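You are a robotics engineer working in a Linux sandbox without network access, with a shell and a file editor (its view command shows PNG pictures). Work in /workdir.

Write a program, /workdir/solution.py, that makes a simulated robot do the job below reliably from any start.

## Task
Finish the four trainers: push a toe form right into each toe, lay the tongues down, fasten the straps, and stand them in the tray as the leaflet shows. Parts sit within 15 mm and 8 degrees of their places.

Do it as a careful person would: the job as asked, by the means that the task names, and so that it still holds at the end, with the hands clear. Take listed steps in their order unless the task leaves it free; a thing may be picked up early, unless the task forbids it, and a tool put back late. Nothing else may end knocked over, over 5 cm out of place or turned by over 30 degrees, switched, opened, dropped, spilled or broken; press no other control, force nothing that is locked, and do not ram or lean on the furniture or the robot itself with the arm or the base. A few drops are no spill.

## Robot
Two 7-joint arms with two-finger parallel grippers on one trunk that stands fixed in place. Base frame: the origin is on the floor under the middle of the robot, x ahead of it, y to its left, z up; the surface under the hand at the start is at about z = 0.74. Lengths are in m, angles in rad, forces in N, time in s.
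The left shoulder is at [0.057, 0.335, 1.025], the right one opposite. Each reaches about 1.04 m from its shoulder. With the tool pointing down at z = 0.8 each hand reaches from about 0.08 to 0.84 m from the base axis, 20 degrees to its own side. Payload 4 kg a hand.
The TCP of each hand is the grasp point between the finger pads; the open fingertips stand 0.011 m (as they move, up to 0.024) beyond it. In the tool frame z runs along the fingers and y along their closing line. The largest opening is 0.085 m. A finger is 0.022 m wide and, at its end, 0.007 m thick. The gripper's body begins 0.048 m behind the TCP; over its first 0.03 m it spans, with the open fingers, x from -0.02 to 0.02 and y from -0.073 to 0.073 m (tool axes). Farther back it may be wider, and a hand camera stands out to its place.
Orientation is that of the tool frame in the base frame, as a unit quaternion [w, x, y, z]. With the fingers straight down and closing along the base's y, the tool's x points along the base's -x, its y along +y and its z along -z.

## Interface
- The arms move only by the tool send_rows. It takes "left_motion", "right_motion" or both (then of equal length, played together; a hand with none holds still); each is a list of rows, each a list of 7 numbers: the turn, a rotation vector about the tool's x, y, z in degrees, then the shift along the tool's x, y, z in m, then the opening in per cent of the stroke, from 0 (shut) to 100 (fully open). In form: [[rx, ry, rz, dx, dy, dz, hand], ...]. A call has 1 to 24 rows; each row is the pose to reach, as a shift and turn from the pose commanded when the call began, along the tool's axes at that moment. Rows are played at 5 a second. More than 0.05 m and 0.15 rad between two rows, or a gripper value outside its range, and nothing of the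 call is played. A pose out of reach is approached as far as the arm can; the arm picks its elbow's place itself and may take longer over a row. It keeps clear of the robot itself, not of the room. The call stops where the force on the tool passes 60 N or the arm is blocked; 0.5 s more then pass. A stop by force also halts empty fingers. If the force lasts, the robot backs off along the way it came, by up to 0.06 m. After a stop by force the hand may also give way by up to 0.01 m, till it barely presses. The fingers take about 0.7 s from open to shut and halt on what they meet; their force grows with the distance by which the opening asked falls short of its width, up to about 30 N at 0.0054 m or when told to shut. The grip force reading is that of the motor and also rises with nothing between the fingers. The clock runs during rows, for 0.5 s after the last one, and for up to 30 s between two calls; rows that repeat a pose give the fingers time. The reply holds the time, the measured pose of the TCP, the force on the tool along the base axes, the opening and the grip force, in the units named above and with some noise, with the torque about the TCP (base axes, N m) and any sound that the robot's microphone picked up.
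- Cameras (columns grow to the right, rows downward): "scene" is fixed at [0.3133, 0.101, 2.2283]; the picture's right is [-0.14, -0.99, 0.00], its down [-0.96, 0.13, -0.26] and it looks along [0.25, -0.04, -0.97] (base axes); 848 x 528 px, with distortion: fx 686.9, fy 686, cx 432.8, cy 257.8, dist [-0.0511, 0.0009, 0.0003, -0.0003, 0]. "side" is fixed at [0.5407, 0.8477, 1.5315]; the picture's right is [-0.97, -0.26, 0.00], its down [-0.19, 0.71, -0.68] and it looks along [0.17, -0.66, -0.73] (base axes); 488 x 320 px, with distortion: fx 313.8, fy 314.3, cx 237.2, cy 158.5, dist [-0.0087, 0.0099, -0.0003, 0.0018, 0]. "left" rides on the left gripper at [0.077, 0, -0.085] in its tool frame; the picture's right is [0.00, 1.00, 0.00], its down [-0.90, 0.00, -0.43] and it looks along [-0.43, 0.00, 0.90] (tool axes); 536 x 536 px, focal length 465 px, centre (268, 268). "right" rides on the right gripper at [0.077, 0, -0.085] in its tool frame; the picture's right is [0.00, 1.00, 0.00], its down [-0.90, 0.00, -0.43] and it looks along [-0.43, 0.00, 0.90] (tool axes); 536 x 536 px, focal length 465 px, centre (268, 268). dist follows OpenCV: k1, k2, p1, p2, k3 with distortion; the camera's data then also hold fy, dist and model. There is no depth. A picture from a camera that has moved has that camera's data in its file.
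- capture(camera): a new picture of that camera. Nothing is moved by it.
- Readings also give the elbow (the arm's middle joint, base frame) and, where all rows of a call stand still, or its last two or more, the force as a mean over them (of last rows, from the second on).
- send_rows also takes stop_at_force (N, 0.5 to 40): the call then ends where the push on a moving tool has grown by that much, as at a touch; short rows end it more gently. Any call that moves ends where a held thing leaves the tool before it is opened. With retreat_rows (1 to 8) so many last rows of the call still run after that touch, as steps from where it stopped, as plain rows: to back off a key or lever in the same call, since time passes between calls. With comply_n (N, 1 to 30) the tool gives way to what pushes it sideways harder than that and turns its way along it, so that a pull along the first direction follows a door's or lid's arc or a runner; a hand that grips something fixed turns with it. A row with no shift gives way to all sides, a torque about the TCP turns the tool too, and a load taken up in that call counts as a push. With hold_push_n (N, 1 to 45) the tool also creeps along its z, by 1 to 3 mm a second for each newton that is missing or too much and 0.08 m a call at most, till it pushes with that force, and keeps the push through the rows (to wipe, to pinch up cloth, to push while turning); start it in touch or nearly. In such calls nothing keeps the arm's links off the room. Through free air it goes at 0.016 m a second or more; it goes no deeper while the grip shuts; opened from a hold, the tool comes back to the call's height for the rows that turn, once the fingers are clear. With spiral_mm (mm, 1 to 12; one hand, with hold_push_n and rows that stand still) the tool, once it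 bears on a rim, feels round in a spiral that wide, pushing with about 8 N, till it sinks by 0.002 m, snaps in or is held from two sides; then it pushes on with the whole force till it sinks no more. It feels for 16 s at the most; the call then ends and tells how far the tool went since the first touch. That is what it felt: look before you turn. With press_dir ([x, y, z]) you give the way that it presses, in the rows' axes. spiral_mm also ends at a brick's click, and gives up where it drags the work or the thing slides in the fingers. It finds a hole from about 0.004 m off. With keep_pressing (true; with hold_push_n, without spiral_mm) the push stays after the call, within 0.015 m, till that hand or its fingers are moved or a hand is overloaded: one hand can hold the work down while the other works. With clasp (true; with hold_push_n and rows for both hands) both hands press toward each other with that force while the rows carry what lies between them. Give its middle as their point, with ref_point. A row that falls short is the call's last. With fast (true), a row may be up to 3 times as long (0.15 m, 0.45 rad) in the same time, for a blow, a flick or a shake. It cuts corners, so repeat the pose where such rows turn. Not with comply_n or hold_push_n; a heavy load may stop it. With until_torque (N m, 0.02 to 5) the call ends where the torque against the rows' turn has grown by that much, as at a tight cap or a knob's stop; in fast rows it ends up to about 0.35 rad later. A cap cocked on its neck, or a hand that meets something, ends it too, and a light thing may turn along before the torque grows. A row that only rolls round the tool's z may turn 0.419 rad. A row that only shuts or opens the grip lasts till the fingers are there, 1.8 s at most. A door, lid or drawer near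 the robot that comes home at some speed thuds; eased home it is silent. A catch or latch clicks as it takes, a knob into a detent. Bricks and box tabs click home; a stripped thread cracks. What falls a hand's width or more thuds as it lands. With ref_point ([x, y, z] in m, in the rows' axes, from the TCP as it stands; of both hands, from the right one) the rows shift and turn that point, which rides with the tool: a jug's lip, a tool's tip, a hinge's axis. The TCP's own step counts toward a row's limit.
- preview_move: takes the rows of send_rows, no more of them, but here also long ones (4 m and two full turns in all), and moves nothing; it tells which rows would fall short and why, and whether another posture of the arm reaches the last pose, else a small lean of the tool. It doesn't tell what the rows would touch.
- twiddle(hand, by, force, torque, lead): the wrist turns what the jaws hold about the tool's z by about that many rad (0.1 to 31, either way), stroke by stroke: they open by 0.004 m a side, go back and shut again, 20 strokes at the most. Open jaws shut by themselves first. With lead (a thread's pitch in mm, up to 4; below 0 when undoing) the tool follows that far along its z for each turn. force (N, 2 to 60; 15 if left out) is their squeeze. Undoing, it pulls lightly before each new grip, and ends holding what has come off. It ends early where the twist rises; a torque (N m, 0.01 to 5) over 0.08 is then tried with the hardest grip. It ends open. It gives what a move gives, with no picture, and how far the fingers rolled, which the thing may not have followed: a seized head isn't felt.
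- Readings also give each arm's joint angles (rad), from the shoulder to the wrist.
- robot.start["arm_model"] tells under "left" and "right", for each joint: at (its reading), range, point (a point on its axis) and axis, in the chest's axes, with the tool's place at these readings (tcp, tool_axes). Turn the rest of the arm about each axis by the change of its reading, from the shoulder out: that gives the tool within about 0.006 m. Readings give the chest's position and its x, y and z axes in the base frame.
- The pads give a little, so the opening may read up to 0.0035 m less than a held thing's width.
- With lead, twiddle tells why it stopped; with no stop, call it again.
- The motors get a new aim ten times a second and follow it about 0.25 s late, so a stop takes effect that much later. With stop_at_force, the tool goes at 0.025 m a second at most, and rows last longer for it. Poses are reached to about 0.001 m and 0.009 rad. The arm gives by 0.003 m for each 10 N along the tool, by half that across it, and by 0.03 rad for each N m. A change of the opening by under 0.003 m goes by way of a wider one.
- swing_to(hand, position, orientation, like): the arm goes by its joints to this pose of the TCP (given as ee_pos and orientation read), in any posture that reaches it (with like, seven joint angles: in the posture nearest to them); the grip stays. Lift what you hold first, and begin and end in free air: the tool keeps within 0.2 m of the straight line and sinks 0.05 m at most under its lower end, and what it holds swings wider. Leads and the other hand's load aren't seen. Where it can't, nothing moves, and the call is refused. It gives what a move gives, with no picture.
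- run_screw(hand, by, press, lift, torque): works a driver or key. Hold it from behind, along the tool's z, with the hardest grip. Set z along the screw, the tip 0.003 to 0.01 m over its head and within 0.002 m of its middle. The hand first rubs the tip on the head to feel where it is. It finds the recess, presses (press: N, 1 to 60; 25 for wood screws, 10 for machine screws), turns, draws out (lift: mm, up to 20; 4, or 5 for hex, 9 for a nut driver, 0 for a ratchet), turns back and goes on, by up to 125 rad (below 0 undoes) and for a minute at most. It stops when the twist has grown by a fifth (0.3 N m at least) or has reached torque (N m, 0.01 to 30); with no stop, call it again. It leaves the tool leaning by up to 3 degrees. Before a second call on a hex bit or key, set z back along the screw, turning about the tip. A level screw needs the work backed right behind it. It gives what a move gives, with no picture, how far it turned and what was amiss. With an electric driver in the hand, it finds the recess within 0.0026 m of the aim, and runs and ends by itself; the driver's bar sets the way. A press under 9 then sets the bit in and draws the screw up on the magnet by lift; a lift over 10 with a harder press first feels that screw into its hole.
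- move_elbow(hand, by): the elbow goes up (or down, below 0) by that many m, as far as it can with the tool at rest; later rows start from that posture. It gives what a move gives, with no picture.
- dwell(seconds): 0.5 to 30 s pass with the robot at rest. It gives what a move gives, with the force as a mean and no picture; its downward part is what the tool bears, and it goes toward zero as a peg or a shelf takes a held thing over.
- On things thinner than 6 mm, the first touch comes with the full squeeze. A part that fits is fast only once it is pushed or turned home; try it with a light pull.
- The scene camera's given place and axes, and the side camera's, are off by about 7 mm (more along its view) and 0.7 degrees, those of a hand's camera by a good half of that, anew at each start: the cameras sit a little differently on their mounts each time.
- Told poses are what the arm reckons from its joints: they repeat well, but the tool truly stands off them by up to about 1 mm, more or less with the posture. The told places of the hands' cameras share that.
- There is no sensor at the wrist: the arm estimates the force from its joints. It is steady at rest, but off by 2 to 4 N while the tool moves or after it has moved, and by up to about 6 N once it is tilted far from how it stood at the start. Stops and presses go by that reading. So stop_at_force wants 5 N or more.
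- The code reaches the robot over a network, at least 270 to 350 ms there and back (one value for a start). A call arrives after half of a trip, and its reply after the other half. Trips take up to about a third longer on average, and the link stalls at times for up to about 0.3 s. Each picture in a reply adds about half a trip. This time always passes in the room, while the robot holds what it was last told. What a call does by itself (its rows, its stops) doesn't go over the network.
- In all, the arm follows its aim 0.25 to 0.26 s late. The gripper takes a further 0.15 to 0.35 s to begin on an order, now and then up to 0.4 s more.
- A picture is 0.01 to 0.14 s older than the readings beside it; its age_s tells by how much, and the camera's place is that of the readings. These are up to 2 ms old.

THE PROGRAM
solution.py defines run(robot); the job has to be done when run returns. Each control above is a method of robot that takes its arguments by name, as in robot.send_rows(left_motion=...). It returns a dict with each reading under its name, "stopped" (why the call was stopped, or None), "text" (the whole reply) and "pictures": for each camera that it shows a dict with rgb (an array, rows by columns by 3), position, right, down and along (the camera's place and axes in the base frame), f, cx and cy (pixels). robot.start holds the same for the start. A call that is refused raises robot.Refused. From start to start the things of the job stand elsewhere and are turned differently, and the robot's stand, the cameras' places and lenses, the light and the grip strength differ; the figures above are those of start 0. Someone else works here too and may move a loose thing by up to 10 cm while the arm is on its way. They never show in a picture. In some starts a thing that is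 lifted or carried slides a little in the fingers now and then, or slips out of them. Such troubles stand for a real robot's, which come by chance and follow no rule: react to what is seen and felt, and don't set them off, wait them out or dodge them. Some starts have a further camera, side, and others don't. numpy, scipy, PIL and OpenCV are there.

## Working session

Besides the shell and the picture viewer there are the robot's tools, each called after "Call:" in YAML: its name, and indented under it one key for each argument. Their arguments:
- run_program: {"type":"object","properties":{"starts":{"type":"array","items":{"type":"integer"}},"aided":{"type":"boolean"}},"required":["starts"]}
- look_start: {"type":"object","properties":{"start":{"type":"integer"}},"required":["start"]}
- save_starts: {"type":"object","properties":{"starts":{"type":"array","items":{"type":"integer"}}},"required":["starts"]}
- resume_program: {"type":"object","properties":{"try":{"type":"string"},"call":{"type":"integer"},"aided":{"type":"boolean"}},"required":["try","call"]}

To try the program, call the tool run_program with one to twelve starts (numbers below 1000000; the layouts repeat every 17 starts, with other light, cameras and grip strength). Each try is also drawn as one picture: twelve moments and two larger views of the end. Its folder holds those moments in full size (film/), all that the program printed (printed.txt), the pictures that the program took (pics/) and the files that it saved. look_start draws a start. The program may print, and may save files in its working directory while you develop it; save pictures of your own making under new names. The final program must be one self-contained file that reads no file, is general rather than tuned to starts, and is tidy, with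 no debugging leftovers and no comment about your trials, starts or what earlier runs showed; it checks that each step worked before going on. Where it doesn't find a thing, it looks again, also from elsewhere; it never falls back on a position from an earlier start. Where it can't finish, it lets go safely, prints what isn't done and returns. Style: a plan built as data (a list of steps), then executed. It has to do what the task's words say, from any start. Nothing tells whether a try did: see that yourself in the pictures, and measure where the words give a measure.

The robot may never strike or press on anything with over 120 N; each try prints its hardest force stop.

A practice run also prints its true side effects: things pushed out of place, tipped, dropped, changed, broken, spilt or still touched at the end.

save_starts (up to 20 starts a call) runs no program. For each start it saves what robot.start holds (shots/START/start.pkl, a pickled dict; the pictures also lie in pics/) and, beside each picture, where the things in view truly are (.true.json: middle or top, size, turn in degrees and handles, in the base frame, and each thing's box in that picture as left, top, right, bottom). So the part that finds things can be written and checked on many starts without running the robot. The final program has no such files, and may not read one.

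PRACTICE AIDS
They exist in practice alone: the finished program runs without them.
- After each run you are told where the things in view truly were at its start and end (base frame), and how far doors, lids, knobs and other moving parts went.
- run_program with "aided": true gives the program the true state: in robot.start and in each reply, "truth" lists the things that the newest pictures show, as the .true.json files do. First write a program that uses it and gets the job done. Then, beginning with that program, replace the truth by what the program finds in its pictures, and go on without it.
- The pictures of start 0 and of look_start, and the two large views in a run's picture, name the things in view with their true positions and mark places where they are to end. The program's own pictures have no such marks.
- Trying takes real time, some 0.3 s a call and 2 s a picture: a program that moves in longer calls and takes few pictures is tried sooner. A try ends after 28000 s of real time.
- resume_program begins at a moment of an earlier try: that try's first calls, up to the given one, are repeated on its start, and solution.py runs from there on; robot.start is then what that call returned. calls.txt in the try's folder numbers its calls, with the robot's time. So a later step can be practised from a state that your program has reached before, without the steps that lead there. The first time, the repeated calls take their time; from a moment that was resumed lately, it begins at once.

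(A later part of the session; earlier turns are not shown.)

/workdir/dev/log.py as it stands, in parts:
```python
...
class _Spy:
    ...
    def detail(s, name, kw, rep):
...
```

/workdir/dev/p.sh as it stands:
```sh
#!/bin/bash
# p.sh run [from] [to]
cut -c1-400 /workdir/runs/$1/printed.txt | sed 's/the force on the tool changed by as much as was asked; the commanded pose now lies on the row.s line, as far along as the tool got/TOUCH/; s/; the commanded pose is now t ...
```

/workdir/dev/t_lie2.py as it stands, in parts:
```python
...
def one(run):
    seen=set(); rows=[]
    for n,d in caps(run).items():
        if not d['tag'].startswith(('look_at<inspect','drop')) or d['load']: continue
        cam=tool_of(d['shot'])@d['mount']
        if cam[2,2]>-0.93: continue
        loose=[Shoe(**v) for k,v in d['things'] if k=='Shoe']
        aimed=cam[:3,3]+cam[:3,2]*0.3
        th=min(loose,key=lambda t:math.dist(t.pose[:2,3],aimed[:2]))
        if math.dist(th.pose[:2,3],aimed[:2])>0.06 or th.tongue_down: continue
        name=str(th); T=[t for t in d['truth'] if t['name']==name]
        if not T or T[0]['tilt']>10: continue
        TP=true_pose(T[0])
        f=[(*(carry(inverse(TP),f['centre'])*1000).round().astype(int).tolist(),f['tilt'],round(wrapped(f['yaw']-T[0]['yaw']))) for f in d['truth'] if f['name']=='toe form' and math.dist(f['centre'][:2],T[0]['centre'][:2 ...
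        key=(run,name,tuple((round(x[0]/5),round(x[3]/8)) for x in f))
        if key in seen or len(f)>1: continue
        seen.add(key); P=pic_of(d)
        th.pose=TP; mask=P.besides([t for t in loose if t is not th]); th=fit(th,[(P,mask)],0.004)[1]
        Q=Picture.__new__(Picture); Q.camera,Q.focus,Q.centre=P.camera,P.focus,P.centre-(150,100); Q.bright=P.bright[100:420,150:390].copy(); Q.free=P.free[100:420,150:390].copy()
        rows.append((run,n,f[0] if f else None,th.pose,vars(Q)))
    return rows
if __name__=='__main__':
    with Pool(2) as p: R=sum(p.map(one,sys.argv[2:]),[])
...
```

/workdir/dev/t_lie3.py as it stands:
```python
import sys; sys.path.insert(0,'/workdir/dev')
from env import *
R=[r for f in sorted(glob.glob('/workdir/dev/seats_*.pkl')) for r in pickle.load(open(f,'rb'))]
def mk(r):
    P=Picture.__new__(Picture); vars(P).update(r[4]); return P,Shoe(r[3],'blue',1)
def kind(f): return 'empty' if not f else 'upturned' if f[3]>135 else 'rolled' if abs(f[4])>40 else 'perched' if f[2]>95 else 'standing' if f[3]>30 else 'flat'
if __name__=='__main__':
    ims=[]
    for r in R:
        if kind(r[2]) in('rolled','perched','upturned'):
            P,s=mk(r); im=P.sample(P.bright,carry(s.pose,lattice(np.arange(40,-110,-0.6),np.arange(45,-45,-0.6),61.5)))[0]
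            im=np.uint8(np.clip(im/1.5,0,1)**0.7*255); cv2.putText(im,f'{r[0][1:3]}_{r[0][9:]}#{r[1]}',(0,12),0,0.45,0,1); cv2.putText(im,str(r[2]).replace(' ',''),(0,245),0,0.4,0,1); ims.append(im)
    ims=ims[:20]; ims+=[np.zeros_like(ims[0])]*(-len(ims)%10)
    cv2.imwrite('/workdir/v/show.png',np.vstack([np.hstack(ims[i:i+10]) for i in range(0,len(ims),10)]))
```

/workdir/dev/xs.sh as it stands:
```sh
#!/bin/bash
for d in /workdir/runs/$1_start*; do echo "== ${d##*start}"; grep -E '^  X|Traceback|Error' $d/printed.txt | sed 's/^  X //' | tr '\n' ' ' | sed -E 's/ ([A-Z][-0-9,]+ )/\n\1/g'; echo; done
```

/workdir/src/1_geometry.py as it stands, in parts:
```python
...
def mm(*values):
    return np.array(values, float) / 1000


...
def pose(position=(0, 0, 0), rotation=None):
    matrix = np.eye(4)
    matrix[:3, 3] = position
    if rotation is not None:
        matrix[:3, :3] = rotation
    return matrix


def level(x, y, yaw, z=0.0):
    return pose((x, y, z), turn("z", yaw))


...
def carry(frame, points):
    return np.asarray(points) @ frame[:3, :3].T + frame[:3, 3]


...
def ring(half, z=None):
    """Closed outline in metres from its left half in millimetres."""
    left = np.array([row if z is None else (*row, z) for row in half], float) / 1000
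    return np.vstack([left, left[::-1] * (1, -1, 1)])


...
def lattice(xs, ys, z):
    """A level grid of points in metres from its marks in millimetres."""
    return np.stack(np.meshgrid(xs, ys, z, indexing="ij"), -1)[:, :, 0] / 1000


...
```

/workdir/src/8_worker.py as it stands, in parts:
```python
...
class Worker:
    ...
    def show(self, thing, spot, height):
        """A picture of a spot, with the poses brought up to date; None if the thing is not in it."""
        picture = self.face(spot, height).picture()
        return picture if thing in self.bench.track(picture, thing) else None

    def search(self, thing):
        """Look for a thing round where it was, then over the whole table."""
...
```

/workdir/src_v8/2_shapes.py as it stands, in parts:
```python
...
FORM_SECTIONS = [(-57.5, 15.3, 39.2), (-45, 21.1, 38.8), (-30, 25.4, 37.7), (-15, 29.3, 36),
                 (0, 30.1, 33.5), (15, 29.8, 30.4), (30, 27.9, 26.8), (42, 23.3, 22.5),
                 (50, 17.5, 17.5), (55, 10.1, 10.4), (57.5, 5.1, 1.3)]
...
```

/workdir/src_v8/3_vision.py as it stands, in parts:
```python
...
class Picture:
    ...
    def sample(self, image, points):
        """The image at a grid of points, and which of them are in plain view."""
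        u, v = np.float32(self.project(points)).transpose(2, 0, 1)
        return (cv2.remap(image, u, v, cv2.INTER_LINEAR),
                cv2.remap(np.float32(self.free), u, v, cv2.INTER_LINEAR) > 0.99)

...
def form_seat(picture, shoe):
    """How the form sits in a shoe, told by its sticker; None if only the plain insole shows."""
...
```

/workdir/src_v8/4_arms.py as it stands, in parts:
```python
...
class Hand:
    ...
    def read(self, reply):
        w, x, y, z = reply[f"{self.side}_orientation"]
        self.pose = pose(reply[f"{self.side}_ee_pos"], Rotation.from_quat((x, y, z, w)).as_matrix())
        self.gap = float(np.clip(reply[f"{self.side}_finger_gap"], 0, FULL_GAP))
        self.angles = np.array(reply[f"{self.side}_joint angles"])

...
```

```bash
cd /workdir && cat dev/d.sh; for a in "128 52 62" "128 454 464" "128 586 596" "140 132 142" "140 340 350" "131 79 89"; do set -- $a; echo == $1; dev/d.sh 034_start$1 $2 $3 | cut -c1-230; done
```

```text
#!/bin/bash
# d.sh run from to : detail lines
awk -v a=$2 -v b=$3 '{n=substr($1,2)+0; if(n>=a&&n<=b) print}' /workdir/runs/$1/detail.txt | sed -E 's/ trainer \([^)]*\)//; s/ z0.740 tilt0//; s/ +/ /g; s/\. / /g; s/\.\]/]/g'
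== 128
#53 t152 carry_form:1758 l [0.633 0.116 0.783] g64.4 F[1.4, -0.6, 0.9]
#54 t154 carry_form:1760 l [0.633 0.116 0.783] g48.4 F[2.4, -0.7, 0.5]
#55 t160 carry_form:1764 l [0.65 0.575 0.934] g48.4 F[-0.4, -2.3, 0.5] inhand [ 3 -0 0] dtilt -0 dyaw 1 | blue right err(-1.4,0.1,-0.3) T/S [60.0, 86.0]
#56 t161 carry_form:1764 l [0.634 0.59 0.921] g48.4 F[0.5, -0.8, 1.1] inhand [ 3 -0 0] dtilt 0 dyaw 0 | blue right err(-1.4,0.1,-0.3) T/S [60.0, 86.0]
#58 t163 insert_form:1781 l [0.636 0.592 0.884] g48.4 F[-0.5, -1.3, 2.8] inhand [ 2 -0 0] dtilt 0 dyaw 0 | blue right err(-1.4,0.1,-0.3) T/S [60.0, 86.0]
#59 t165 insert_form:1782 l [0.636 0.593 0.884] g38.4 F[-0.7, -1.7, 1.4] inhand [ 40 -4 -44] dtilt 38 dyaw -88 | blue right err(-1.4,0.1,-0.3) T/S [60.0, 86.1] form [-46 -2 74] t96 y-88
#60 t166 insert_form:1782 l [0.636 0.592 0.884] g41.2 F[-1.3, -1.7, 1.7] inhand [ 40 -4 -44] dtilt 38 dyaw -88 | blue right err(-1.4,0.1,-0.3) T/S [60.0, 86.1] form [-46 -2 74] t96 y-88
#61 t170 insert_form:1783 l [0.64 0.601 0.856] g41.2 F[-0.5, -0.5, 0.3] inhand [ -1 -4 -39] dtilt 50 dyaw -88 | blue right err(-1.4,0.1,-0.3) T/S [61.2, 86.1] form [-46 -2 74] t96 y-88
#62 t172 work_fork:1950 l [0.64 0.601 0.856] g61.2 F[-0.9, 0.3, 1.3] | blue right err(-1.4,0.1,-0.3) T/S [61.2, 86.1] form [-46 -2 74] t96 y-88
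== 128
#454 t978 carry_form:1754 l [0.688 0.12 0.833] g64.0 F[-0.3, 0.2, -0.6]
#456 t982 carry_form:1758 l [0.689 0.121 0.783] g64.0 F[0.8, 1.2, -0.6]
#457 t984 carry_form:1760 l [0.688 0.12 0.783] g48.4 F[0.1, 0.3, -0.3]
#458 t988 carry_form:1764 l [0.637 0.366 0.922] g48.4 F[-0.1, -1.4, 0.8] inhand [ 3 -0 -0] dtilt 0 dyaw -0 | blue left err(-0.7,-0.9,-0.3) T/S [60.0, 86.0]
#460 t990 insert_form:1781 l [0.639 0.365 0.884] g48.4 F[-2.1, 0.2, 2.1] inhand [ 2 -0 0] dtilt -0 dyaw -0 | blue left err(-0.7,-0.9,-0.3) T/S [60.0, 86.0]
#461 t992 insert_form:1782 l [0.639 0.364 0.884] g39.6 F[-1.6, -1.7, 1.2] inhand [ 7 -14 -41] dtilt -32 dyaw -11 | blue left err(-0.7,-0.9,-0.3) T/S [60.0, 86.0]
#462 t993 insert_form:1782 l [0.639 0.364 0.884] g41.6 F[-1.3, -1.0, 0.9] inhand [ 7 -14 -41] dtilt -32 dyaw -11 | blue left err(-0.7,-0.9,-0.3) T/S [60.0, 86.0]
#463 t996 insert_form:1783 l [0.656 0.364 0.854] g41.6 F[-0.3, -0.2, 0.8] inhand [-27 -9 -35] dtilt -45 dyaw -7 | blue left err(-0.7,-0.9,-0.3) T/S [60.6, 86.0]
#464 t998 work_fork:1950 l [0.656 0.364 0.855] g61.6 F[-1.0, -0.6, 2.1] | blue left err(-0.7,-0.9,-0.3) T/S [60.6, 86.1]
== 128
#586 t1277 carry_form:1754 r [0.633 0.014 0.833] g64.0 F[-2.1, -0.5, -1.5]
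#588 t1280 carry_form:1758 r [0.633 0.014 0.783] g64.0 F[-1.7, -0.2, 0.5]
#589 t1282 carry_form:1760 r [0.633 0.014 0.783] g48.4 F[-1.7, -0.5, 0.1]
#590 t1286 carry_form:1764 r [ 0.632 -0.214 0.921] g48.4 F[-0.5, -0.9, 1.5] inhand [ 2 1 -1] dtilt -0 dyaw 0 | green right err(0.2,-0.8,-0.3) T/S [60.0, 86.0]
#592 t1289 insert_form:1781 r [ 0.634 -0.214 0.884] g48.4 F[0.4, -0.5, -0.3] inhand [3 1 0] dtilt -0 dyaw 0 | green right err(0.2,-0.8,-0.3) T/S [60.0, 86.0]
#593 t1290 insert_form:1782 r [ 0.634 -0.214 0.884] g39.2 F[0.0, -0.2, -0.4] inhand [ 7 -24 -58] dtilt -22 dyaw -32 | green right err(0.2,-0.8,-0.3) T/S [60.0, 86.0]
#594 t1292 insert_form:1782 r [ 0.634 -0.214 0.884] g41.6 F[-0.1, -0.2, -0.4] inhand [ 7 -24 -58] dtilt -22 dyaw -32 | green right err(0.2,-0.8,-0.3) T/S [60.0, 86.0]
#595 t1295 insert_form:1783 r [ 0.644 -0.213 0.856] g41.6 F[0.3, -1.8, -0.1] inhand [-38 -24 -46] dtilt -10 dyaw -32 | green right err(0.2,-0.8,-0.3) T/S [62.7, 86.0]
#596 t1297 work_fork:1950 r [ 0.644 -0.214 0.856] g61.6 F[0.2, -1.8, 0.1] | green right err(0.2,-0.8,-0.3) T/S [62.7, 86.0]
== 140
#132 t338 carry_form:1754 r [0.744 0.031 0.835] g64.0 F[0.5, -1.3, 1.5]
#134 t341 carry_form:1758 r [0.743 0.03 0.783] g64.0 F[-0.2, -2.5, 2.1]
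#135 t343 carry_form:1760 r [0.743 0.03 0.783] g48.4 F[0.4, -2.5, 2.1]
#136 t349 carry_form:1764 r [ 0.702 -0.33 0.921] g48.4 F[0.1, -0.5, 1.1] inhand [ 1 -1 -0] dtilt -0 dyaw 1 | green left err(1.3,0.8,0.4) T/S [60.0, 86.0]
#138 t351 insert_form:1781 r [ 0.704 -0.33 0.885] g48.4 F[-2.0, -2.6, 1.4] inhand [1 0 0] dtilt -0 dyaw 1 | green left err(1.3,0.8,0.4) T/S [60.0, 86.0]
#139 t352 insert_form:1782 r [ 0.704 -0.329 0.885] g41.1 F[-2.5, -2.4, 1.1] inhand [ 54 6 -36] dtilt 46 dyaw 107 | green left err(1.3,0.8,0.4) T/S [60.0, 86.0] form [-30 6 67] t104 y107
#140 t354 insert_form:1782 r [ 0.704 -0.329 0.885] g41.1 F[-2.5, -2.3, 1.0] inhand [ 55 5 -35] dtilt 46 dyaw 107 | green left err(1.3,0.8,0.4) T/S [60.0, 86.0] form [-29 5 67] t104 y107
#141 t357 insert_form:1783 r [ 0.713 -0.328 0.855] g41.1 F[-0.8, 0.3, 0.1] inhand [ 14 4 -32] dtilt 58 dyaw 107 | green left err(1.3,0.8,0.4) T/S [62.3, 86.0] form [-29 5 67] t104 y107
#142 t359 work_fork:1950 r [ 0.714 -0.328 0.855] g61.1 F[-1.1, -0.1, -0.2] | green left err(1.3,0.8,0.4) T/S [62.3, 86.0] form [-29 5 67] t104 y107
== 140
#340 t794 carry_form:1754 r [0.691 0.03 0.833] g64.5 F[-0.3, -3.3, 1.5]
#342 t798 carry_form:1758 r [0.69 0.029 0.782] g64.5 F[0.4, -2.7, 2.4]
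#343 t800 carry_form:1760 r [0.69 0.029 0.783] g48.4 F[0.3, -3.1, 2.2]
#344 t804 carry_form:1764 r [ 0.674 -0.217 0.922] g48.4 F[0.1, -0.9, 0.3] inhand [ 0 -1 -0] dtilt 0 dyaw -0 | green right err(0.9,0.6,-0.4) T/S [60.0, 86.0]
#346 t806 insert_form:1781 r [ 0.677 -0.217 0.884] g48.4 F[0.0, -1.6, 1.0] inhand [ 0 -1 0] dtilt 0 dyaw -0 | green right err(0.9,0.6,-0.4) T/S [60.0, 86.0]
#347 t808 insert_form:1782 r [ 0.677 -0.217 0.884] g41.6 F[-0.1, -1.8, 0.6] inhand [ 56 4 -34] dtilt 46 dyaw 113 | green right err(0.9,0.6,-0.4) T/S [60.0, 86.0] form [-28 5 66] t104 y112
#348 t809 insert_form:1782 r [ 0.677 -0.217 0.884] g41.6 F[0.2, -1.7, 0.7] inhand [ 56 4 -34] dtilt 46 dyaw 113 | green right err(0.9,0.6,-0.4) T/S [60.0, 86.0] form [-28 5 66] t104 y112
#349 t813 insert_form:1783 r [ 0.686 -0.217 0.856] g41.6 F[1.3, -1.6, 0.8] inhand [ 16 4 -33] dtilt 58 dyaw 112 | green right err(0.9,0.6,-0.4) T/S [63.1, 86.0] form [-28 5 66] t104 y112
#350 t815 work_fork:1950 r [ 0.686 -0.217 0.856] g60.8 F[1.2, -1.6, 1.1] | green right err(0.9,0.6,-0.4) T/S [63.1, 86.0] form [-28 5 66] t104 y112
== 131
#80 t204 carry_form:1758 r [0.703 0.033 0.783] g64.5 F[1.5, -3.6, 0.7]
#81 t206 carry_form:1760 r [0.703 0.033 0.783] g48.7 F[2.2, -2.8, 1.0]
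#82 t212 carry_form:1764 r [ 0.645 -0.373 0.921] g48.7 F[1.3, -3.7, 1.2] inhand [2 1 0] dtilt -0 dyaw 1 | green left err(1.5,-0.9,0.5) T/S [59.9, 83.8]
#83 t213 carry_form:1764 r [ 0.645 -0.372 0.921] g48.7 F[0.8, -3.6, 0.5] inhand [2 1 0] dtilt -0 dyaw 1 | green left err(1.5,-0.9,0.5) T/S [59.9, 83.8]
#85 t215 insert_form:1781 r [ 0.646 -0.372 0.884] g48.7 F[0.6, -3.4, 1.6] inhand [1 1 0] dtilt -0 dyaw 1 | green left err(1.5,-0.9,0.5) T/S [59.9, 83.8]
#86 t217 insert_form:1782 r [ 0.647 -0.372 0.885] g41.6 F[0.2, -3.3, 0.7] inhand [ -1 -4 -58] dtilt -46 dyaw -5 | green left err(1.5,-0.9,0.5) T/S [59.9, 83.8]
#87 t218 insert_form:1782 r [ 0.647 -0.372 0.885] g41.6 F[-0.1, -3.0, 0.5] inhand [ -1 -4 -58] dtilt -46 dyaw -5 | green left err(1.5,-0.9,0.5) T/S [59.9, 83.8]
#88 t222 insert_form:1783 r [ 0.657 -0.372 0.855] g41.6 F[1.1, -3.4, -0.4] inhand [-46 -4 -45] dtilt -34 dyaw -6 | green left err(1.5,-0.9,0.5) T/S [63.3, 83.9]
#89 t224 work_fork:1950 r [ 0.657 -0.372 0.856] g61.5 F[1.4, -3.5, -0.3] | green left err(1.5,-0.9,0.5) T/S [63.3, 84.0]
```

```bash
cd /workdir && for a in "136 49 51" "136 67 71" "136 81 83" "136 362 364" "136 397 399" "136 414 416" "134 48 50" "134 80 82" "131 205 207" "131 245 253" "139 72 76"; do set -- $a; echo == $1; dev/d.sh 034_start$1 $2 $3 | cut -c1-170; done
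```

```text
== 136
#49 t151 carry_form:1758 l [0.647 0.118 0.783] g64.4 F[-0.5, -2.1, 0.0]
#50 t152 carry_form:1760 l [0.647 0.118 0.783] g47.6 F[0.0, -1.3, 0.4]
#51 t154 carry_form:1764 l [0.663 0.138 0.827] g45.2 F[0.0, 0.8, 0.4] inhand [-11 -0 -44] dtilt -2 dyaw -6
== 136
#67 t196 carry_form:1760 l [0.658 0.135 0.78 ] g48.7 F[-0.6, -1.3, 0.8]
#68 t199 carry_form:1764 l [0.656 0.121 0.807] g48.7 F[-0.1, -1.5, 0.1] inhand [1 1 2] dtilt 2 dyaw -1
#69 t200 move_form:1771 l [0.656 0.122 0.795] g48.7 F[-0.2, -0.9, -0.6] inhand [0 1 1] dtilt 2 dyaw -1
#70 t201 move_form:1772 l [0.656 0.122 0.785] g46.1 F[0.4, -1.6, -0.4] inhand [-3 1 -3] dtilt -0 dyaw 0
#71 t203 let_go:1722 l [0.656 0.122 0.785] g64.1 F[0.9, -1.3, -0.1]
== 136
#81 t228 carry_form:1758 l [0.645 0.122 0.783] g64.1 F[-1.2, -2.0, 0.6]
#82 t229 carry_form:1760 l [0.645 0.122 0.783] g47.6 F[-1.6, -1.1, 0.6]
#83 t235 carry_form:1764 l [0.657 0.539 0.944] g44.7 F[0.4, -1.1, 0.0] inhand [105 -2 -65] dtilt 47 dyaw -106 | blue right err(1.6,-0.4,-0.1) T/S [60.0, 86.0] form [-29 -
== 136
#362 t858 carry_form:1758 l [0.703 0.02 0.782] g64.1 F[-2.0, -0.4, 1.4]
#363 t859 carry_form:1760 l [0.703 0.02 0.783] g47.3 F[-1.1, 0.9, 2.6]
#364 t862 carry_form:1764 l [0.704 0.021 0.824] g44.7 F[-1.2, 0.1, 0.4] inhand [ -0 0 -42] dtilt -0 dyaw 18
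== 136
#397 t947 carry_form:1758 r [0.649 0.016 0.783] g64.4 F[-1.1, -5.3, 1.6]
#398 t949 carry_form:1760 r [0.649 0.016 0.783] g48.4 F[-0.9, -5.7, 1.3]
#399 t951 carry_form:1764 r [ 0.693 -0.034 0.874] g45.2 F[0.5, -4.9, 0.4] inhand [ 1 59 -94] dtilt -11 dyaw 5
== 136
#414 t984 carry_form:1758 r [0.661 0.024 0.782] g64.4 F[-0.7, -3.4, 0.6]
#415 t986 carry_form:1760 r [0.661 0.024 0.782] g49.3 F[-0.9, -3.3, 0.3]
#416 t989 carry_form:1764 r [0.718 0.02 0.81 ] g44.7 F[1.6, -3.3, -0.7] inhand [-54 14 -26] dtilt -0 dyaw 16
== 134
#48 t145 carry_form:1758 r [ 0.899 -0.374 0.778] g64.3 F[2.7, -0.3, -1.0]
#49 t146 carry_form:1760 r [ 0.899 -0.374 0.779] g47.5 F[3.6, -1.0, -1.4]
#50 t150 carry_form:1764 r [ 0.727 -0.298 0.876] g45.1 F[-0.6, -1.6, -7.0] inhand [ 44 4 -91] dtilt -36 dyaw 26 | green right err(-1.4,1.3,-0.3) T/S [60.0, 86.0]
== 134
#80 t214 carry_form:1758 r [0.683 0.021 0.783] g64.3 F[0.6, -1.2, 0.5]
#81 t216 carry_form:1760 r [0.683 0.021 0.783] g48.4 F[0.9, -1.2, -0.5]
#82 t218 carry_form:1764 r [ 0.707 -0.01 0.848] g45.1 F[4.2, -2.0, -0.7] inhand [-15 13 -65] dtilt -3 dyaw 11
== 131
#205 t453 carry_form:1758 l [0.89 0.48 0.779] g64.5 F[0.3, 3.6, -0.9]
#206 t455 carry_form:1760 l [0.89 0.481 0.78 ] g47.7 F[0.4, 2.6, -1.0]
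#207 t459 carry_form:1764 l [0.762 0.234 0.836] g44.1 F[2.9, 1.5, -1.7] inhand [ 3 -51 -63] dtilt 166 dyaw -155
== 131
#245 t553 begin:1612 l [0.639 0.137 0.97 ] g64.5 F[1.6, 1.9, -1.5]
#246 t556 travel:1592 l [0.71 0.134 0.974] g64.5 F[1.2, 2.3, 0.6]
#247 t558 carry_form:1754 l [0.71 0.135 0.833] g64.5 F[2.8, 1.3, 0.2]
#249 t562 carry_form:1758 l [0.71 0.134 0.784] g64.5 F[1.4, 1.1, 0.3]
#250 t564 carry_form:1760 l [0.711 0.135 0.787] g46.8 F[0.7, 2.5, 1.9]
#251 t566 carry_form:1764 l [0.601 0.13 0.809] g45.1 F[1.8, 1.7, 0.6] inhand [107 -1 -25] dtilt -0 dyaw -13
#252 t568 recover:1742 l [0.602 0.13 0.809] g45.1 F[1.9, 1.5, 0.7] inhand [107 -0 -25] dtilt -0 dyaw -13
#253 t570 let_go:1722 l [0.601 0.13 0.809] g64.5 F[1.4, 1.8, 0.6]
== 139
#72 t207 work_fork:1950 l [0.622 0.585 0.855] g60.8 F[1.3, 0.0, -0.8] | blue right err(0.9,0.4,0.2) T/S [61.8, 86.1] form [-15 -1 99] t47 y1
#73 t210 work_fork:1951 l [0.581 0.572 0.879] g60.8 F[1.5, 1.4, -1.0] | blue right err(0.9,0.4,0.2) T/S [61.8, 86.1] form [-15 -1 99] t47 y1
#74 t212 work_fork:1950 l [0.581 0.572 0.879] g40.8 F[1.2, 1.5, -0.6] | blue right err(0.9,0.4,0.2) T/S [61.8, 86.1] form [-15 -1 98] t47 y0
#75 t214 work_fork:1951 l [0.587 0.574 0.852] g37.6 F[1.6, 1.1, 1.0] | blue right err(0.9,0.4,0.2) T/S [61.8, 86.2] form [-12 -2 58] t19 y1
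#76 t216 work_fork:1951 l [0.589 0.574 0.849] g37.6 F[0.0, 0.5, 3.6] | blue right err(0.9,0.4,0.2) T/S [61.8, 86.2] form [-12 -2 58] t19 y1
```

```bash
cd /workdir && cat > dev/grips.py <<'E'
import sys,re,glob
for run in sys.argv[1:]:
  for d in sorted(glob.glob(f'/workdir/runs/{run}_start*')):
    L=open(d+'/detail.txt').read().split('\n'); o=[]
    g=lambda l: float(re.search(r' g([\d.]+)',l).group(1))
    for i,l in enumerate(L):
        if 'carry_form' in l and 'inhand' not in l and 'carry_form' in L[i-1] and g(L[i-1])>60 and 46<g(l)<56 and 'inhand' in L[i+1]:
            j=i+1; gs=[g(l)]
            while 'inhand' in L[j] and ('carry_form' in L[j]): gs.append(g(L[j])); j+=1
            z=float(re.search(r'([\d.]+) *\] g',l).group(1))
            o.append(('P' if 'insert' in L[j] else 'D' if 'move_form' in L[j] else '!!')+f'{gs[0]}'+(f'>{gs[-1]}' if gs[-1]!=gs[0] else ''))
    print(d.split('/')[-1],' '.join(o))
E
python3 dev/grips.py 031 034
```

```text
031_start102 D48.3 P48.1>47.6 P48.3 !!46.5>45.3 D48.1 D48.1 P48.1 D48.8>47.6 P48.1
031_start121 
031_start124 P48.1 D48.1 D47.5 P48.1 D48.4>46.8 P48.1 !!48.1>45.2 P48.4
031_start125 D48.5>48.0 P47.5 D47.5>47.3 D47.5 P47.5 D48.0 P48.0 P48.0
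031_start128 D48.0 D48.0 P48.4 P48.4 D48.0 D48.4 P48.0 D47.6 D47.6 P48.0
031_start129 D47.4 D47.7 P47.7 D48.0 P48.0 D48.0 D47.7 P48.3>48.0 !!46.1>45.1 !!46.1>44.8 !!46.1>45.1 !!46.7>45.1 !!46.4>44.8 !!46.1>44.8 !!46.4>44.8 !!46.4>44.8 !!46.1>44.8 !!46.1>45.1 !!46.1>44.8
031_start130 
031_start131 D47.3 !!48.1>43.7
031_start132 D47.9>47.6 D49.0 P48.3>47.9 D47.9 D47.9 P48.3>47.9 D47.6 D47.6 P47.6 D48.3>47.9 P47.9>47.6
031_start133 D49.3 P48.0 D48.7 P48.0 D48.0 D48.4 P48.4 D48.7 D48.0 P48.0
031_start134 D48.0 P48.0 D48.0 D48.4 P48.0 P48.0 D48.4 !!48.0>45.1
031_start135 
034_start124 D48.1>47.5 P48.1 P48.1 D49.1>47.5 P48.1 D48.1 D48.1 P48.1
034_start128 D48.8>48.4 P48.4 P48.0 D48.0 P48.4 P48.0 D48.0 D48.0 P48.4
034_start129 D47.7 D47.4 P47.4 D48.0 D47.4 P48.0 D48.6 D47.4 P48.0 D49.6>48.6 P47.7
034_start131 D49.1>48.3 P48.7 !!47.7>44.1 D49.1>48.7 !!46.8>45.1 D49.6>48.3 P48.1>46.8
034_start134 !!47.5>45.1 D49.9>49.6 !!48.4>45.1 P49.2 D49.2>46.8 P48.4 D48.0 D48.0 P48.0 D49.9>48.4 P48.0
034_start136 D47.3 !!47.6>45.2 D48.7 !!47.6>44.7 P47.6 P48.4 D50.5>49.6 P47.6 D48.4 !!47.3>44.7 D48.4 !!48.4>45.2 !!49.3>44.7 D50.5 P48.4
034_start137 P47.6 P47.6 D49.1>47.6 D48.0>47.6 P48.0>47.6 D48.0>47.6 P48.0
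034_start139 D49.3 D48.0 P48.0 D48.3 P48.0 P48.0 P48.0
034_start140 D48.9>48.4 P48.1 D48.9>48.1 P48.4 D48.1 P48.1 D49.7>48.1 D49.1>48.9 P48.4 P48.1 D49.7>47.6 D48.1 P47.6
```

```bash
cd /workdir && for s in 124 129 137; do echo == $s; for n in $(grep form_steerings runs/034_start$s/printed.txt | sed -E 's/#([0-9]+) .*/\1/'); do grep "^#$n .*form_steerings" runs/034_start$s/printed.txt | sed 's/np.float64//g' | cut -c1-150; dev/d.sh 034_start$s $((n+1)) $((n+8)) | grep "stroke:" | cut -c1-170; done; done
```

```text
== 124
#327 t773 stroke blue left trainer form_steerings 10 Seat(shortfall=(1.0), skew=(-7.0), lie='flat')
#330 t781 stroke:1965 l [0.676 0.364 0.889] g22.3 F[0.4, 0.8, -0.2] | blue left err(1.1,1.1,-0.2) T/S [62.2, 86.4] form [51 -4 43] t1 y5
#332 t788 stroke:1967 l [0.701 0.363 0.818] g22.3 F[0.3, 0.2, 0.3] | blue left err(-8.9,3.1,-1.2) T/S [62.2, 86.9] form [51 -3 43] t1 y5
#333 t790 stroke:1967 l [0.682 0.366 0.818] g22.3 F[2.5, 0.9, -1.4] | blue left err(-2.9,-0.9,-0.2) T/S [62.2, 87.1] form [51 -4 43] t1 y5
#334 t791 stroke:1971 l [0.675 0.364 0.889] g22.3 F[0.9, 0.8, -1.3] | blue left err(4.1,0.1,-1.2) T/S [62.2, 87.9] form [51 -4 43] t1 y5
#338 t799 stroke blue left trainer form_steerings 10 Seat(shortfall=(0.0), skew=(-7.0), lie='flat')
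#341 t807 stroke:1965 l [0.674 0.365 0.89 ] g22.3 F[1.1, 0.7, 0.2] | blue left err(2.0,1.0,-0.5) T/S [62.2, 87.9] form [51 -4 43] t1 y5
#343 t813 stroke:1967 l [0.7 0.364 0.818] g22.3 F[0.9, 0.3, -1.2] | blue left err(-10.0,2.0,-1.5) T/S [62.2, 88.0] form [51 -4 43] t1 y5
#344 t815 stroke:1967 l [0.681 0.367 0.819] g22.0 F[1.4, 1.2, 0.5] | blue left err(-3.0,-1.0,-0.5) T/S [62.2, 88.0] form [51 -3 43] t1 y6
#345 t817 stroke:1971 l [0.674 0.364 0.889] g22.3 F[1.8, 0.7, -1.8] | blue left err(3.0,-0.0,-1.5) T/S [62.2, 88.0] form [51 -4 43] t1 y5
#359 t848 stroke blue left trainer form_steerings 10 Seat(shortfall=(0.0), skew=(-6.0), lie='flat')
#362 t856 stroke:1965 l [0.684 0.368 0.889] g22.0 F[0.4, 1.8, 0.3] | blue left err(1.1,1.4,0.5) T/S [62.2, 88.0] form [51 -3 43] t1 y4
#364 t863 stroke:1967 l [0.709 0.37 0.818] g21.6 F[0.8, -0.3, 1.4] | blue left err(-1.9,3.4,-1.5) T/S [62.2, 88.0] form [50 1 43] t2 y0
#365 t865 stroke:1967 l [0.69 0.371 0.818] g22.0 F[1.7, 0.9, -1.3] | blue left err(-0.9,-0.6,-1.5) T/S [62.1, 88.0] form [50 1 43] t1 y-1
#366 t868 stroke:1971 l [0.684 0.368 0.889] g22.0 F[1.8, 0.5, -0.2] | blue left err(4.1,-0.6,-1.5) T/S [62.1, 88.0] form [50 2 43] t1 y-1
== 129
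#219 t567 stroke green left trainer form_steerings 10 Seat(shortfall=(3.0), skew=(-6.0), lie='flat')
#222 t575 stroke:1965 r [ 0.646 -0.383 0.889] g22.4 F[-0.6, 0.3, -0.6] | green left err(1.7,-0.2,0.6) T/S [62.2, 86.4] form [50 -3 43] t1 y7
#224 t579 stroke:1967 r [ 0.646 -0.383 0.845] g22.4 F[-0.7, -0.7, 0.7] | green left err(1.7,-0.2,0.6) T/S [62.2, 86.4] form [50 -3 43] t1 y7
#228 t586 stroke green left trainer form_steerings 10 Seat(shortfall=(3.0), skew=(-7.0), lie='flat')
#231 t594 stroke:1965 r [ 0.646 -0.383 0.889] g21.8 F[0.8, -0.2, -0.5] | green left err(1.7,0.1,0.5) T/S [62.2, 86.4] form [50 -3 43] t1 y7
#233 t598 stroke:1967 r [ 0.646 -0.383 0.844] g21.8 F[0.6, 0.5, -0.2] | green left err(1.7,0.1,0.5) T/S [62.2, 86.4] form [50 -3 43] t1 y7
#446 t1104 stroke blue left trainer form_steerings 10 Seat(shortfall=(0.0), skew=(-7.0), lie='flat')
#449 t1112 stroke:1965 l [0.674 0.372 0.889] g22.1 F[0.2, -0.9, 0.2] | blue left err(0.3,-0.3,0.0) T/S [60.6, 86.6] form [51 -3 43] t1 y7
#451 t1118 stroke:1967 l [0.699 0.37 0.818] g21.8 F[0.4, -0.6, 0.3] | blue left err(-9.7,2.7,-4.0) T/S [60.6, 87.4] form [51 -3 43] t1 y6
#452 t1120 stroke:1967 l [0.68 0.375 0.818] g21.8 F[3.4, -0.3, -0.9] | blue left err(-4.7,-2.3,-4.0) T/S [60.6, 87.7] form [50 -3 43] t1 y4
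#453 t1122 stroke:1971 l [0.674 0.372 0.89 ] g22.1 F[1.5, -1.0, -1.6] | blue left err(0.3,-2.3,-4.0) T/S [60.6, 87.9] form [50 -3 43] t1 y5
== 137
#155 t388 stroke green left trainer form_steerings 10 Seat(shortfall=(2.0), skew=(-6.0), lie='flat')
#158 t395 stroke:1965 r [ 0.663 -0.368 0.89 ] g22.0 F[-1.5, -0.2, 1.9] | green left err(1.0,0.1,0.1) T/S [62.4, 86.7] form [50 -4 43] t1 y6
#160 t399 stroke:1967 r [ 0.662 -0.368 0.844] g22.0 F[0.3, -1.1, 1.1] | green left err(2.0,0.1,0.1) T/S [62.4, 87.2] form [50 -5 43] t1 y6
#164 t407 stroke green left trainer form_steerings 10 Seat(shortfall=(1.0), skew=(-7.0), lie='flat')
#167 t415 stroke:1965 r [ 0.662 -0.37 0.889] g22.0 F[-0.2, -0.6, 1.7] | green left err(0.2,-1.3,-0.1) T/S [62.4, 87.2] form [50 -5 43] t1 y6
#169 t419 stroke:1967 r [ 0.662 -0.37 0.845] g22.0 F[0.4, -0.2, 1.1] | green left err(0.2,-1.3,-0.1) T/S [62.4, 87.2] form [50 -5 43] t1 y6
#306 t750 stroke green right trainer form_steerings 10 Seat(shortfall=(2.0), skew=(7.0), lie='flat')
#309 t758 stroke:1965 r [ 0.679 -0.193 0.889] g22.0 F[0.4, 0.8, 1.8] | green right err(0.5,0.1,-0.6) T/S [61.7, 86.5] form [50 4 43] t1 y-7
#311 t764 stroke:1967 r [ 0.703 -0.19 0.818] g22.0 F[-0.7, 1.1, 1.5] | green right err(-7.5,-2.9,1.4) T/S [61.7, 87.1] form [51 3 44] t1 y-6
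#312 t766 stroke:1967 r [ 0.684 -0.195 0.818] g21.6 F[1.4, 0.2, 1.5] | green right err(-4.5,1.1,1.4) T/S [61.7, 87.4] form [50 1 43] t1 y-4
#313 t768 stroke:1971 r [ 0.678 -0.192 0.889] g22.0 F[0.8, 0.6, 0.9] | green right err(0.5,1.1,2.4) T/S [61.7, 88.0] form [50 2 43] t1 y-4
```

```bash
cd /workdir && grep -h -A6 "^STEER" runs/032_start129/printed.txt | grep -v "TRUE MOVE" | cut -c1-130 | head -48
```

```text
STEER -4 -> 21 gap 0.022 z 54 x -7 k 0.8
LOG IndexError('list index out of range')
LOG IndexError('list index out of range')
     r(1.0,0.0,0.0) z0.740 tilt0 T/S [61.1, 87.2] form [52. -2. 43.] t1 y2 22
LOG IndexError('list index out of range')
     r(1.0,0.0,-1.0) z0.740 tilt0 T/S [61.1, 87.2] form [51. -3. 43.] t1 y1 22
LOG IndexError('list index out of range')
--
STEER 0 -> -3 gap 0.024 z 55 x -8 k 0.8
LOG IndexError('list index out of range')
LOG IndexError('list index out of range')
     (0.0,0.0,0.0) z0.740 tilt0 T/S [61.0, 88.0] form [50. -2. 43.] t1 y-1 24
LOG IndexError('list index out of range')
     (0.0,0.0,0.0) z0.740 tilt0 T/S [61.0, 88.0] form [50. -2. 43.] t1 y-1 24
LOG IndexError('list index out of range')
--
STEER 0 -> -21 gap 0.022 z 54 x -7 k 0.8
LOG IndexError('list index out of range')
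LOG IndexError('list index out of range')
     (0.0,0.0,0.0) z0.740 tilt0 T/S [61.0, 88.0] form [50.  0. 43.] t1 y0 22
LOG IndexError('list index out of range')
     (0.0,0.0,0.0) z0.740 tilt0 T/S [61.0, 88.0] form [50.  0. 43.] t1 y0 22
LOG IndexError('list index out of range')
--
STEER 1 -> 3 gap 0.024 z 52 x -6 k 0.8
LOG IndexError('list index out of range')
LOG IndexError('list index out of range')
     (0.0,0.0,0.0) z0.740 tilt0 T/S [61.0, 88.0] form [49. -1. 43.] t1 y-2 24
LOG IndexError('list index out of range')
     (0.0,0.0,0.0) z0.740 tilt0 T/S [61.0, 88.0] form [49. -1. 43.] t1 y-2 24
LOG IndexError('list index out of range')
--
STEER 1 -> 21 gap 0.022 z 54 x -7 k 0.8
LOG IndexError('list index out of range')
LOG IndexError('list index out of range')
     (0.0,0.0,0.0) z0.740 tilt0 T/S [60.9, 88.0] form [49.  0. 43.] t1 y-1 22
LOG IndexError('list index out of range')
     (0.0,0.0,0.0) z0.740 tilt0 T/S [60.9, 88.0] form [49.  0. 43.] t1 y-1 22
LOG IndexError('list index out of range')
--
STEER 0 -> -3 gap 0.02 z 56 x -6 k 0
LOG IndexError('list index out of range')
LOG IndexError('list index out of range')
     (0.0,0.0,0.0) z0.740 tilt0 T/S [60.9, 88.0] form [49.  0. 43.] t1 y0 20
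LOG IndexError('list index out of range')
     (0.0,0.0,0.0) z0.740 tilt0 T/S [60.9, 88.0] form [49.  0. 43.] t1 y0 20
LOG IndexError('list index out of range')
```

```bash
cd /workdir && grep -h "#224 \|#233 " runs/034_start129/printed.txt | cut -c1-330; sed -i 's/key=(run,name,tuple((round(x\[0\]\/5),round(x\[3\]\/8)) for x in f))/key=(run,name,tuple((round(x[0]\/5),round(x[3]\/8),round(x[4]\/3)) for x in f))/' dev/t_lie2.py; cd dev; time python3 t_lie2.py b $(cd ../runs; ls -d 034_*); cat > t_yaw.py <<'E'
from t_lie3 import *
S=[r for r in R if kind(r[2])=='flat' and r[2][0]>46]
if __name__=='__main__':
    print(len(S),Counter(abs(r[2][4]) for r in S))
    S.sort(key=lambda r:-abs(r[2][4])); ims=[]
    for r in S[:12]+S[-4:]:
        P,s=mk(r); im=P.sample(P.bright,carry(s.pose,lattice(np.arange(35,-35,-0.36),np.arange(32,-32,-0.36),61.5)))[0]
        im=np.uint8(np.clip((im-0.05)/0.7,0,1)**0.7*255); cv2.putText(im,f'{r[0][1:3]}_{r[0][9:]} y{r[2][1]} yaw{r[2][4]}',(10,190),0,0.45,255,1); ims.append(im)
    cv2.imwrite('/workdir/v/show.png',np.vstack([np.hstack(ims[i:i+8]) for i in range(0,len(ims),8)]))
E
python3 t_yaw.py
```

```text
   #224 send_rows stopped in row 12 (right hand): the force on the tool changed by as much as was asked; the commanded pose now lies on the row's line, as far along as the tool got [-0.7, -0.7, 0.7]
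   #233 send_rows stopped in row 12 (right hand): the force on the tool changed by as much as was asked; the commanded pose now lies on the row's line, as far along as the tool got [0.6, 0.5, -0.2]
153
108 Counter({0: 52, 1: 27, 2: 8, 5: 5, 3: 4, 7: 4, 6: 3, 13: 2, 4: 2, 8: 1})
real	0m10.273s
user	0m18.720s
sys	0m0.351s
```

View /workdir/v/show.png

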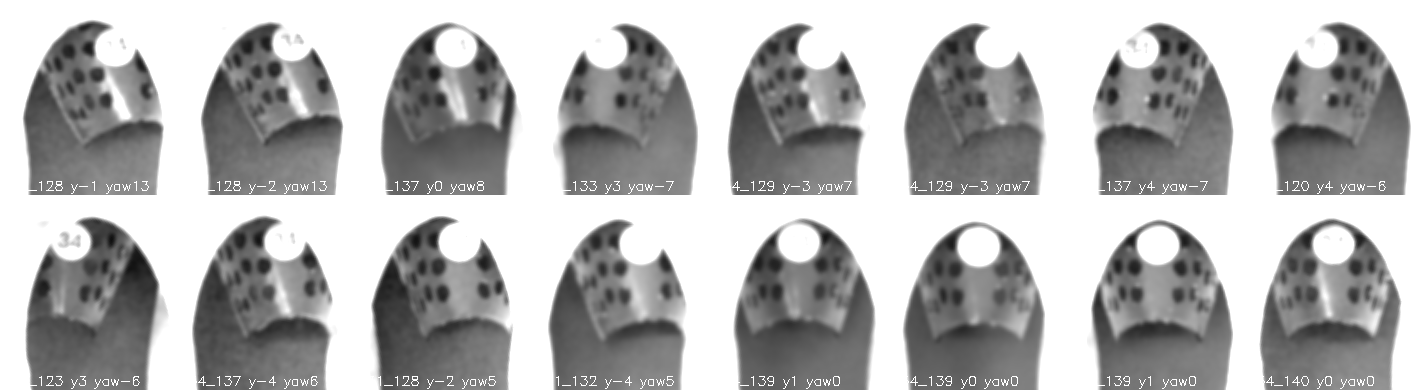

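```bash
cd /workdir/dev && cat > t_yaw2.py <<'E'
from t_yaw import *
acc=[]
for r in S:
    if r[2][4]==0:
        P,s=mk(r); st=form_seat(P,s); F=s.pose@level(*mm(19-st.shortfall,st.skew),0)
        acc.append(np.log(P.sample(P.bright,carry(F,lattice(np.arange(10,-35,-0.1),np.arange(25,-25,-0.1),61.5)))[0]))
A=np.mean(acc,0); D=A-cv2.GaussianBlur(A,(0,0),25)
m=(D==cv2.erode(D,np.ones((25,25))))&(D<-0.07)
for i,j in zip(*np.nonzero(m)): print(round(10-i/10,1),round(25-j/10,1),D[i,j].round(2))
def measure(P,s,H):
    st=form_seat(P,s); L=np.log(np.minimum(P.bright,0.6)); L=L-cv2.GaussianBlur(L,(0,0),3.5)
    G=list(itertools.product(np.arange(-2,2.1,0.5),np.arange(-2,2.1,0.25),range(-18,19)))
    pts=np.array([carry(s.pose@level(*mm(19-st.shortfall+x,st.skew+y),a),H) for x,y,a in G])
    v=P.sample(L,pts)[0].mean(1); x,y,a=G[v.argmin()]; return st.skew+y,a,v.min()
if len(sys.argv)>1:
  for H in (ring([(-9.5,6.8),(-18.5,5.7)],61.5),ring([(-9.5,6.8),(-18.5,5.7),(-9.7,12.2),(-19,10.2)],61.5),ring([(-9.5,6.8),(-18.5,5.7),(-9.7,12.2),(-19,10.2),(-27.5,2),(-28,6),(-29,10)],61.5)):
    E=np.array([(*measure(*mk(r),H),r[2][4]) for r in S]); e=E[:,1]-E[:,3]
    print(e.mean(),e.std(),abs(e).max(),E[:,2].max(),[(int(a),int(b)) for _,a,_,b in E if abs(b)>3 or abs(a)>3])
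E
python3 t_yaw2.py 1
```

```text
9.0 22.3 -0.1
7.2 18.5 -0.11
6.9 -18.8 -0.15
2.0 9.5 -1.03
2.0 -9.6 -1.0
0.0 -2.5 -0.13
-0.1 1.0 -0.11
-6.6 -14.2 -0.52
-7.0 14.5 -0.6
-7.1 -7.6 -0.6
-7.3 7.6 -0.71
-8.0 -0.7 -0.27
-10.6 -17.5 -0.28
-11.1 17.6 -0.4
-16.2 -12.5 -0.32
-16.3 -21.6 -0.36
-16.8 12.8 -0.45
-17.2 7.3 -0.61
-18.0 -7.5 -0.45
-19.5 21.7 -0.42
-20.7 15.5 -0.2
-21.2 -21.2 -0.33
-21.7 -15.3 -0.11
-29.1 2.6 -0.35
-29.3 5.4 -0.35
-29.8 -7.5 -0.3
-1.2962962962962963 2.1527727996756463 6.0 -0.32191383838653564 [(-3, -6), (-4, 0), (-6, -1), (-5, 0), (-7, -2), (-4, 0), (-6, -6), (-5, 0), (-4, 0), (-4, 0), (-6, 0), (-6, -2), (-4, 1), (12, 13), (11, 13), (4, 5), (7, 5), (-5, -7), (1, -5), (-6, -2), (3, 5), (0, 4), (-5, -1), (-5, 0), (2, 7), (3, 7), (-6, -5), (6, 8), (7, 6), (-11, -7), (-4, -4)]
-1.2962962962962963 2.302411212987373 6.0 -0.26313674449920654 [(-4, -1), (-2, -6), (-4, -1), (6, 0), (-5, -1), (-3, -6), (-4, 0), (-4, 0), (-4, 0), (-5, 0), (-5, -3), (-4, -1), (4, -2), (8, 13), (10, 13), (0, 5), (4, 5), (-5, 1), (-6, -7), (-4, -5), (-5, -2), (0, 5), (-1, 4), (4, 1), (2, 7), (3, 7), (-3, -5), (-4, 0), (4, 8), (1, 6), (-5, -7), (-4, -4), (-5, 0), (-5, 0), (-4, -1)]
-1.9166666666666667 4.550386633959637 12.0 -0.11760049313306808 [(-6, 0), (-12, 0), (-5, 0), (-4, -6), (-10, -1), (4, 2), (-11, 0), (-5, 0), (-14, -2), (5, 0), (-7, 0), (-6, -1), (5, 0), (-4, 0), (-6, 0), (-11, -6), (-5, 1), (6, 3), (4, 0), (-5, 1), (9, 0), (-4, 0), (-4, 0), (4, -2), (-7, 0), (-4, -1), (-6, 0), (-6, 0), (-6, 0), (-8, -3), (-7, 0), (8, 0), (-12, -2), (9, 13), (12, 13), (1, 5), (-7, 0), (-6, 0), (-7, 0), (4, 5), (-4, 1), (-3, -7), (10, 2), (4, 0), (-8, 0), (-4, -5), (5, 0), (-5, -2), (2, 5), (1, 4), (-13, -1), (-4, 0), (4, 7), (4, 7), (-8, 0), (-4, 1), (-2, -5), (-5, 0), (-4, 0), (-4, 0), (4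, 8), (3, 6), (-3, -7), (-14, -4), (-7, 0), (-7, 1), (-7, -1)]
```

```bash
cd /workdir/dev && python3 - <<'E'
s=open('t_yaw2.py').read()
i=s.index("  for H in ("); j=s.index("\n",i)
s=s[:i]+"  for H in (ring([(-7.2,7.6),(-17.5,7.4),(-6.8,14.3),(-16.5,12.6)],61.5),ring([(-7.2,7.6),(-17.5,7.4),(-6.8,14.3),(-16.5,12.6),(3,10)],61.5),ring([(-7.2,7.6),(-17.5,7.4),(-6.8,14.3),(-16.5,12.6),(-10.8,17.5),(-21,15.4),(-29.2,3)],61.5),ring([(-7.2,7.6),(-17.5,7.4),(-6.8,14.3),(-16.5,12.6),(3,10),(-10.8,17.5),(-29.2,3),(-29.7,7)],61.5)):"+s[j:]
s=s.replace("for i,j in zip(*np.nonzero(m)): print","for i,j in []: print")
open('t_yaw2.py','w').write(s)
E
python3 t_yaw2.py 1
```

```text
0.05555555555555555 1.5505873041058733 4.0 -0.3650287389755249 [(-4, -6), (4, 1), (4, 0), (-8, -6), (6, 3), (-4, -3), (12, 13), (15, 13), (6, 5), (5, 5), (-6, -7), (-7, -5), (3, 5), (1, 4), (5, 7), (5, 7), (-4, -5), (11, 8), (5, 6), (-5, -7), (-6, -4), (5, 1)]
-0.2962962962962963 1.4985132091958453 4.0 -0.36088377237319946 [(-3, -6), (-4, -1), (4, 0), (-4, 0), (-4, -6), (4, 3), (-4, -3), (12, 13), (11, 13), (3, 5), (3, 5), (-5, -7), (-4, -5), (3, 5), (1, 4), (5, 7), (4, 7), (-3, -5), (11, 8), (3, 6), (-3, -7), (-5, -4)]
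-0.018518518518518517 1.621507537479092 6.0 -0.2555907070636749 [(-5, -6), (-9, -6), (6, 3), (-4, -2), (-4, -3), (12, 13), (13, 13), (3, 5), (7, 5), (5, 0), (-6, -7), (-7, -5), (3, 5), (5, 4), (6, 7), (4, 7), (-4, -5), (13, 8), (4, 6), (-4, -7), (-5, -4), (7, 1)]
-0.2037037037037037 1.4641345519734785 4.0 -0.27624186873435974 [(-4, -6), (-4, -6), (4, 3), (-4, -3), (12, 13), (13, 13), (4, 5), (5, 5), (4, 0), (-5, -7), (-5, -5), (3, 5), (1, 4), (4, 7), (4, 7), (-4, -5), (10, 8), (4, 6), (-4, -7), (-5, -4), (4, 1)]
```

```bash
cd /workdir/dev && cat > t_yaw3.py <<'E'
from t_yaw import *
def onshell(x,y):
    w=np.interp(x-31,[s[0] for s in FORM_SECTIONS],[s[1] for s in FORM_SECTIONS]); h=np.interp(x-31,[s[0] for s in FORM_SECTIONS],[s[2] for s in FORM_SECTIONS])
    return 24+h*(1-(y/w)**2)**0.61
def measure(P,s,H):
    st=form_seat(P,s); L=np.log(np.minimum(P.bright,0.6)); L=L-cv2.GaussianBlur(L,(0,0),3.5)
    G=list(itertools.product(np.arange(-2,2.1,1),np.arange(-2,2.1,0.5),range(-18,19,2)))
    pts=np.array([carry(s.pose@level(*mm(19-st.shortfall+x,st.skew+y),a),H) for x,y,a in G])
    v=P.sample(L,pts)[0].mean(1); x,y,a=G[v.argmin()]; return st.skew,st.skew+y,a
H0=[(-7.2,7.6),(-17.5,7.4),(-6.8,14.3),(-16.5,12.6)]
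H1=[(round(x+0.27*(61.5-onshell(x,y)),1),round(y*(1+(61.5-onshell(x,y))/330),1),round(onshell(x,y))) for x,y in H0]; print(H1)
for H in (ring(H0,61.5),ring(H1)):
    E=np.array([(*measure(*mk(r),H),r[2][4],r[2][1]-57*math.sin(math.radians(r[2][4]))) for r in S])
    for cols in ([0],[2],[1,2]):
      for t in (3,4):
        c=np.linalg.lstsq(E[:,cols],E[:,t],rcond=None)[0]; e=E[:,cols]@c-E[:,t]; print(cols,t,c,e.std().round(2),abs(e).max().round(1))
    print(sorted((int(abs(b)),round(abs(y-26*math.sin(math.radians(a))),1),int(abs(a))) for _,y,a,b,_ in E.tolist() if abs(b)>3 or abs(y-0.45*a)>4.5))
E
python3 t_yaw3.py
```

```text
[(np.float64(-6.7), np.float64(7.6), 60), (np.float64(-16.9), np.float64(7.4), 59), (np.float64(-4.4), np.float64(14.7), 53), (np.float64(-14.1), np.float64(12.9), 52)]
[0] 3 [-0.944] 1.23 4.5
[0] 4 [1.396] 1.17 3.0
[2] 3 [0.788] 1.46 3.8
[2] 4 [-1.028] 2.44 6.8
[1, 2] 3 [-0.574  0.458] 0.83 2.4
[1, 2] 4 [ 1.113 -0.388] 0.76 2.0
[(3, 4.8, 4), (3, 6.7, 6), (4, 5.7, 6), (4, 6.4, 2), (5, 5.8, 4), (5, 7.7, 6), (5, 8.3, 4), (5, 8.3, 4), (5, 8.7, 6), (6, 8.3, 4), (6, 8.7, 6), (6, 10.2, 6), (7, 8.8, 4), (7, 8.8, 4), (7, 8.8, 4), (7, 9.2, 6), (8, 7.0, 10), (13, 14.9, 12), (13, 15.2, 16)]
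[0] 3 [-0.944] 1.23 4.5
[0] 4 [1.396] 1.17 3.0
[2] 3 [0.774] 1.35 3.9
[2] 4 [-1.002] 2.37 6.9
[1, 2] 3 [-0.566  0.425] 0.78 2.4
[1, 2] 4 [ 1.174 -0.28 ] 0.64 1.8
[(3, 4.8, 4), (3, 4.9, 2), (3, 7.2, 6), (4, 6.2, 6), (4, 6.9, 2), (5, 6.7, 6), (5, 7.7, 6), (5, 8.3, 4), (5, 8.8, 4), (5, 9.6, 8), (6, 9.2, 6), (6, 9.2, 6), (6, 9.7, 6), (7, 8.8, 4), (7, 9.3, 4), (7, 9.7, 6), (7, 10.1, 8), (8, 8.0, 10), (13, 15.3, 14), (13, 15.8, 14)]
```

```bash
cd /workdir && dev/p.sh 034_start124 505 660 | cut -c1-210 | grep -v "state" | head -70
```

```text
(no output)
```

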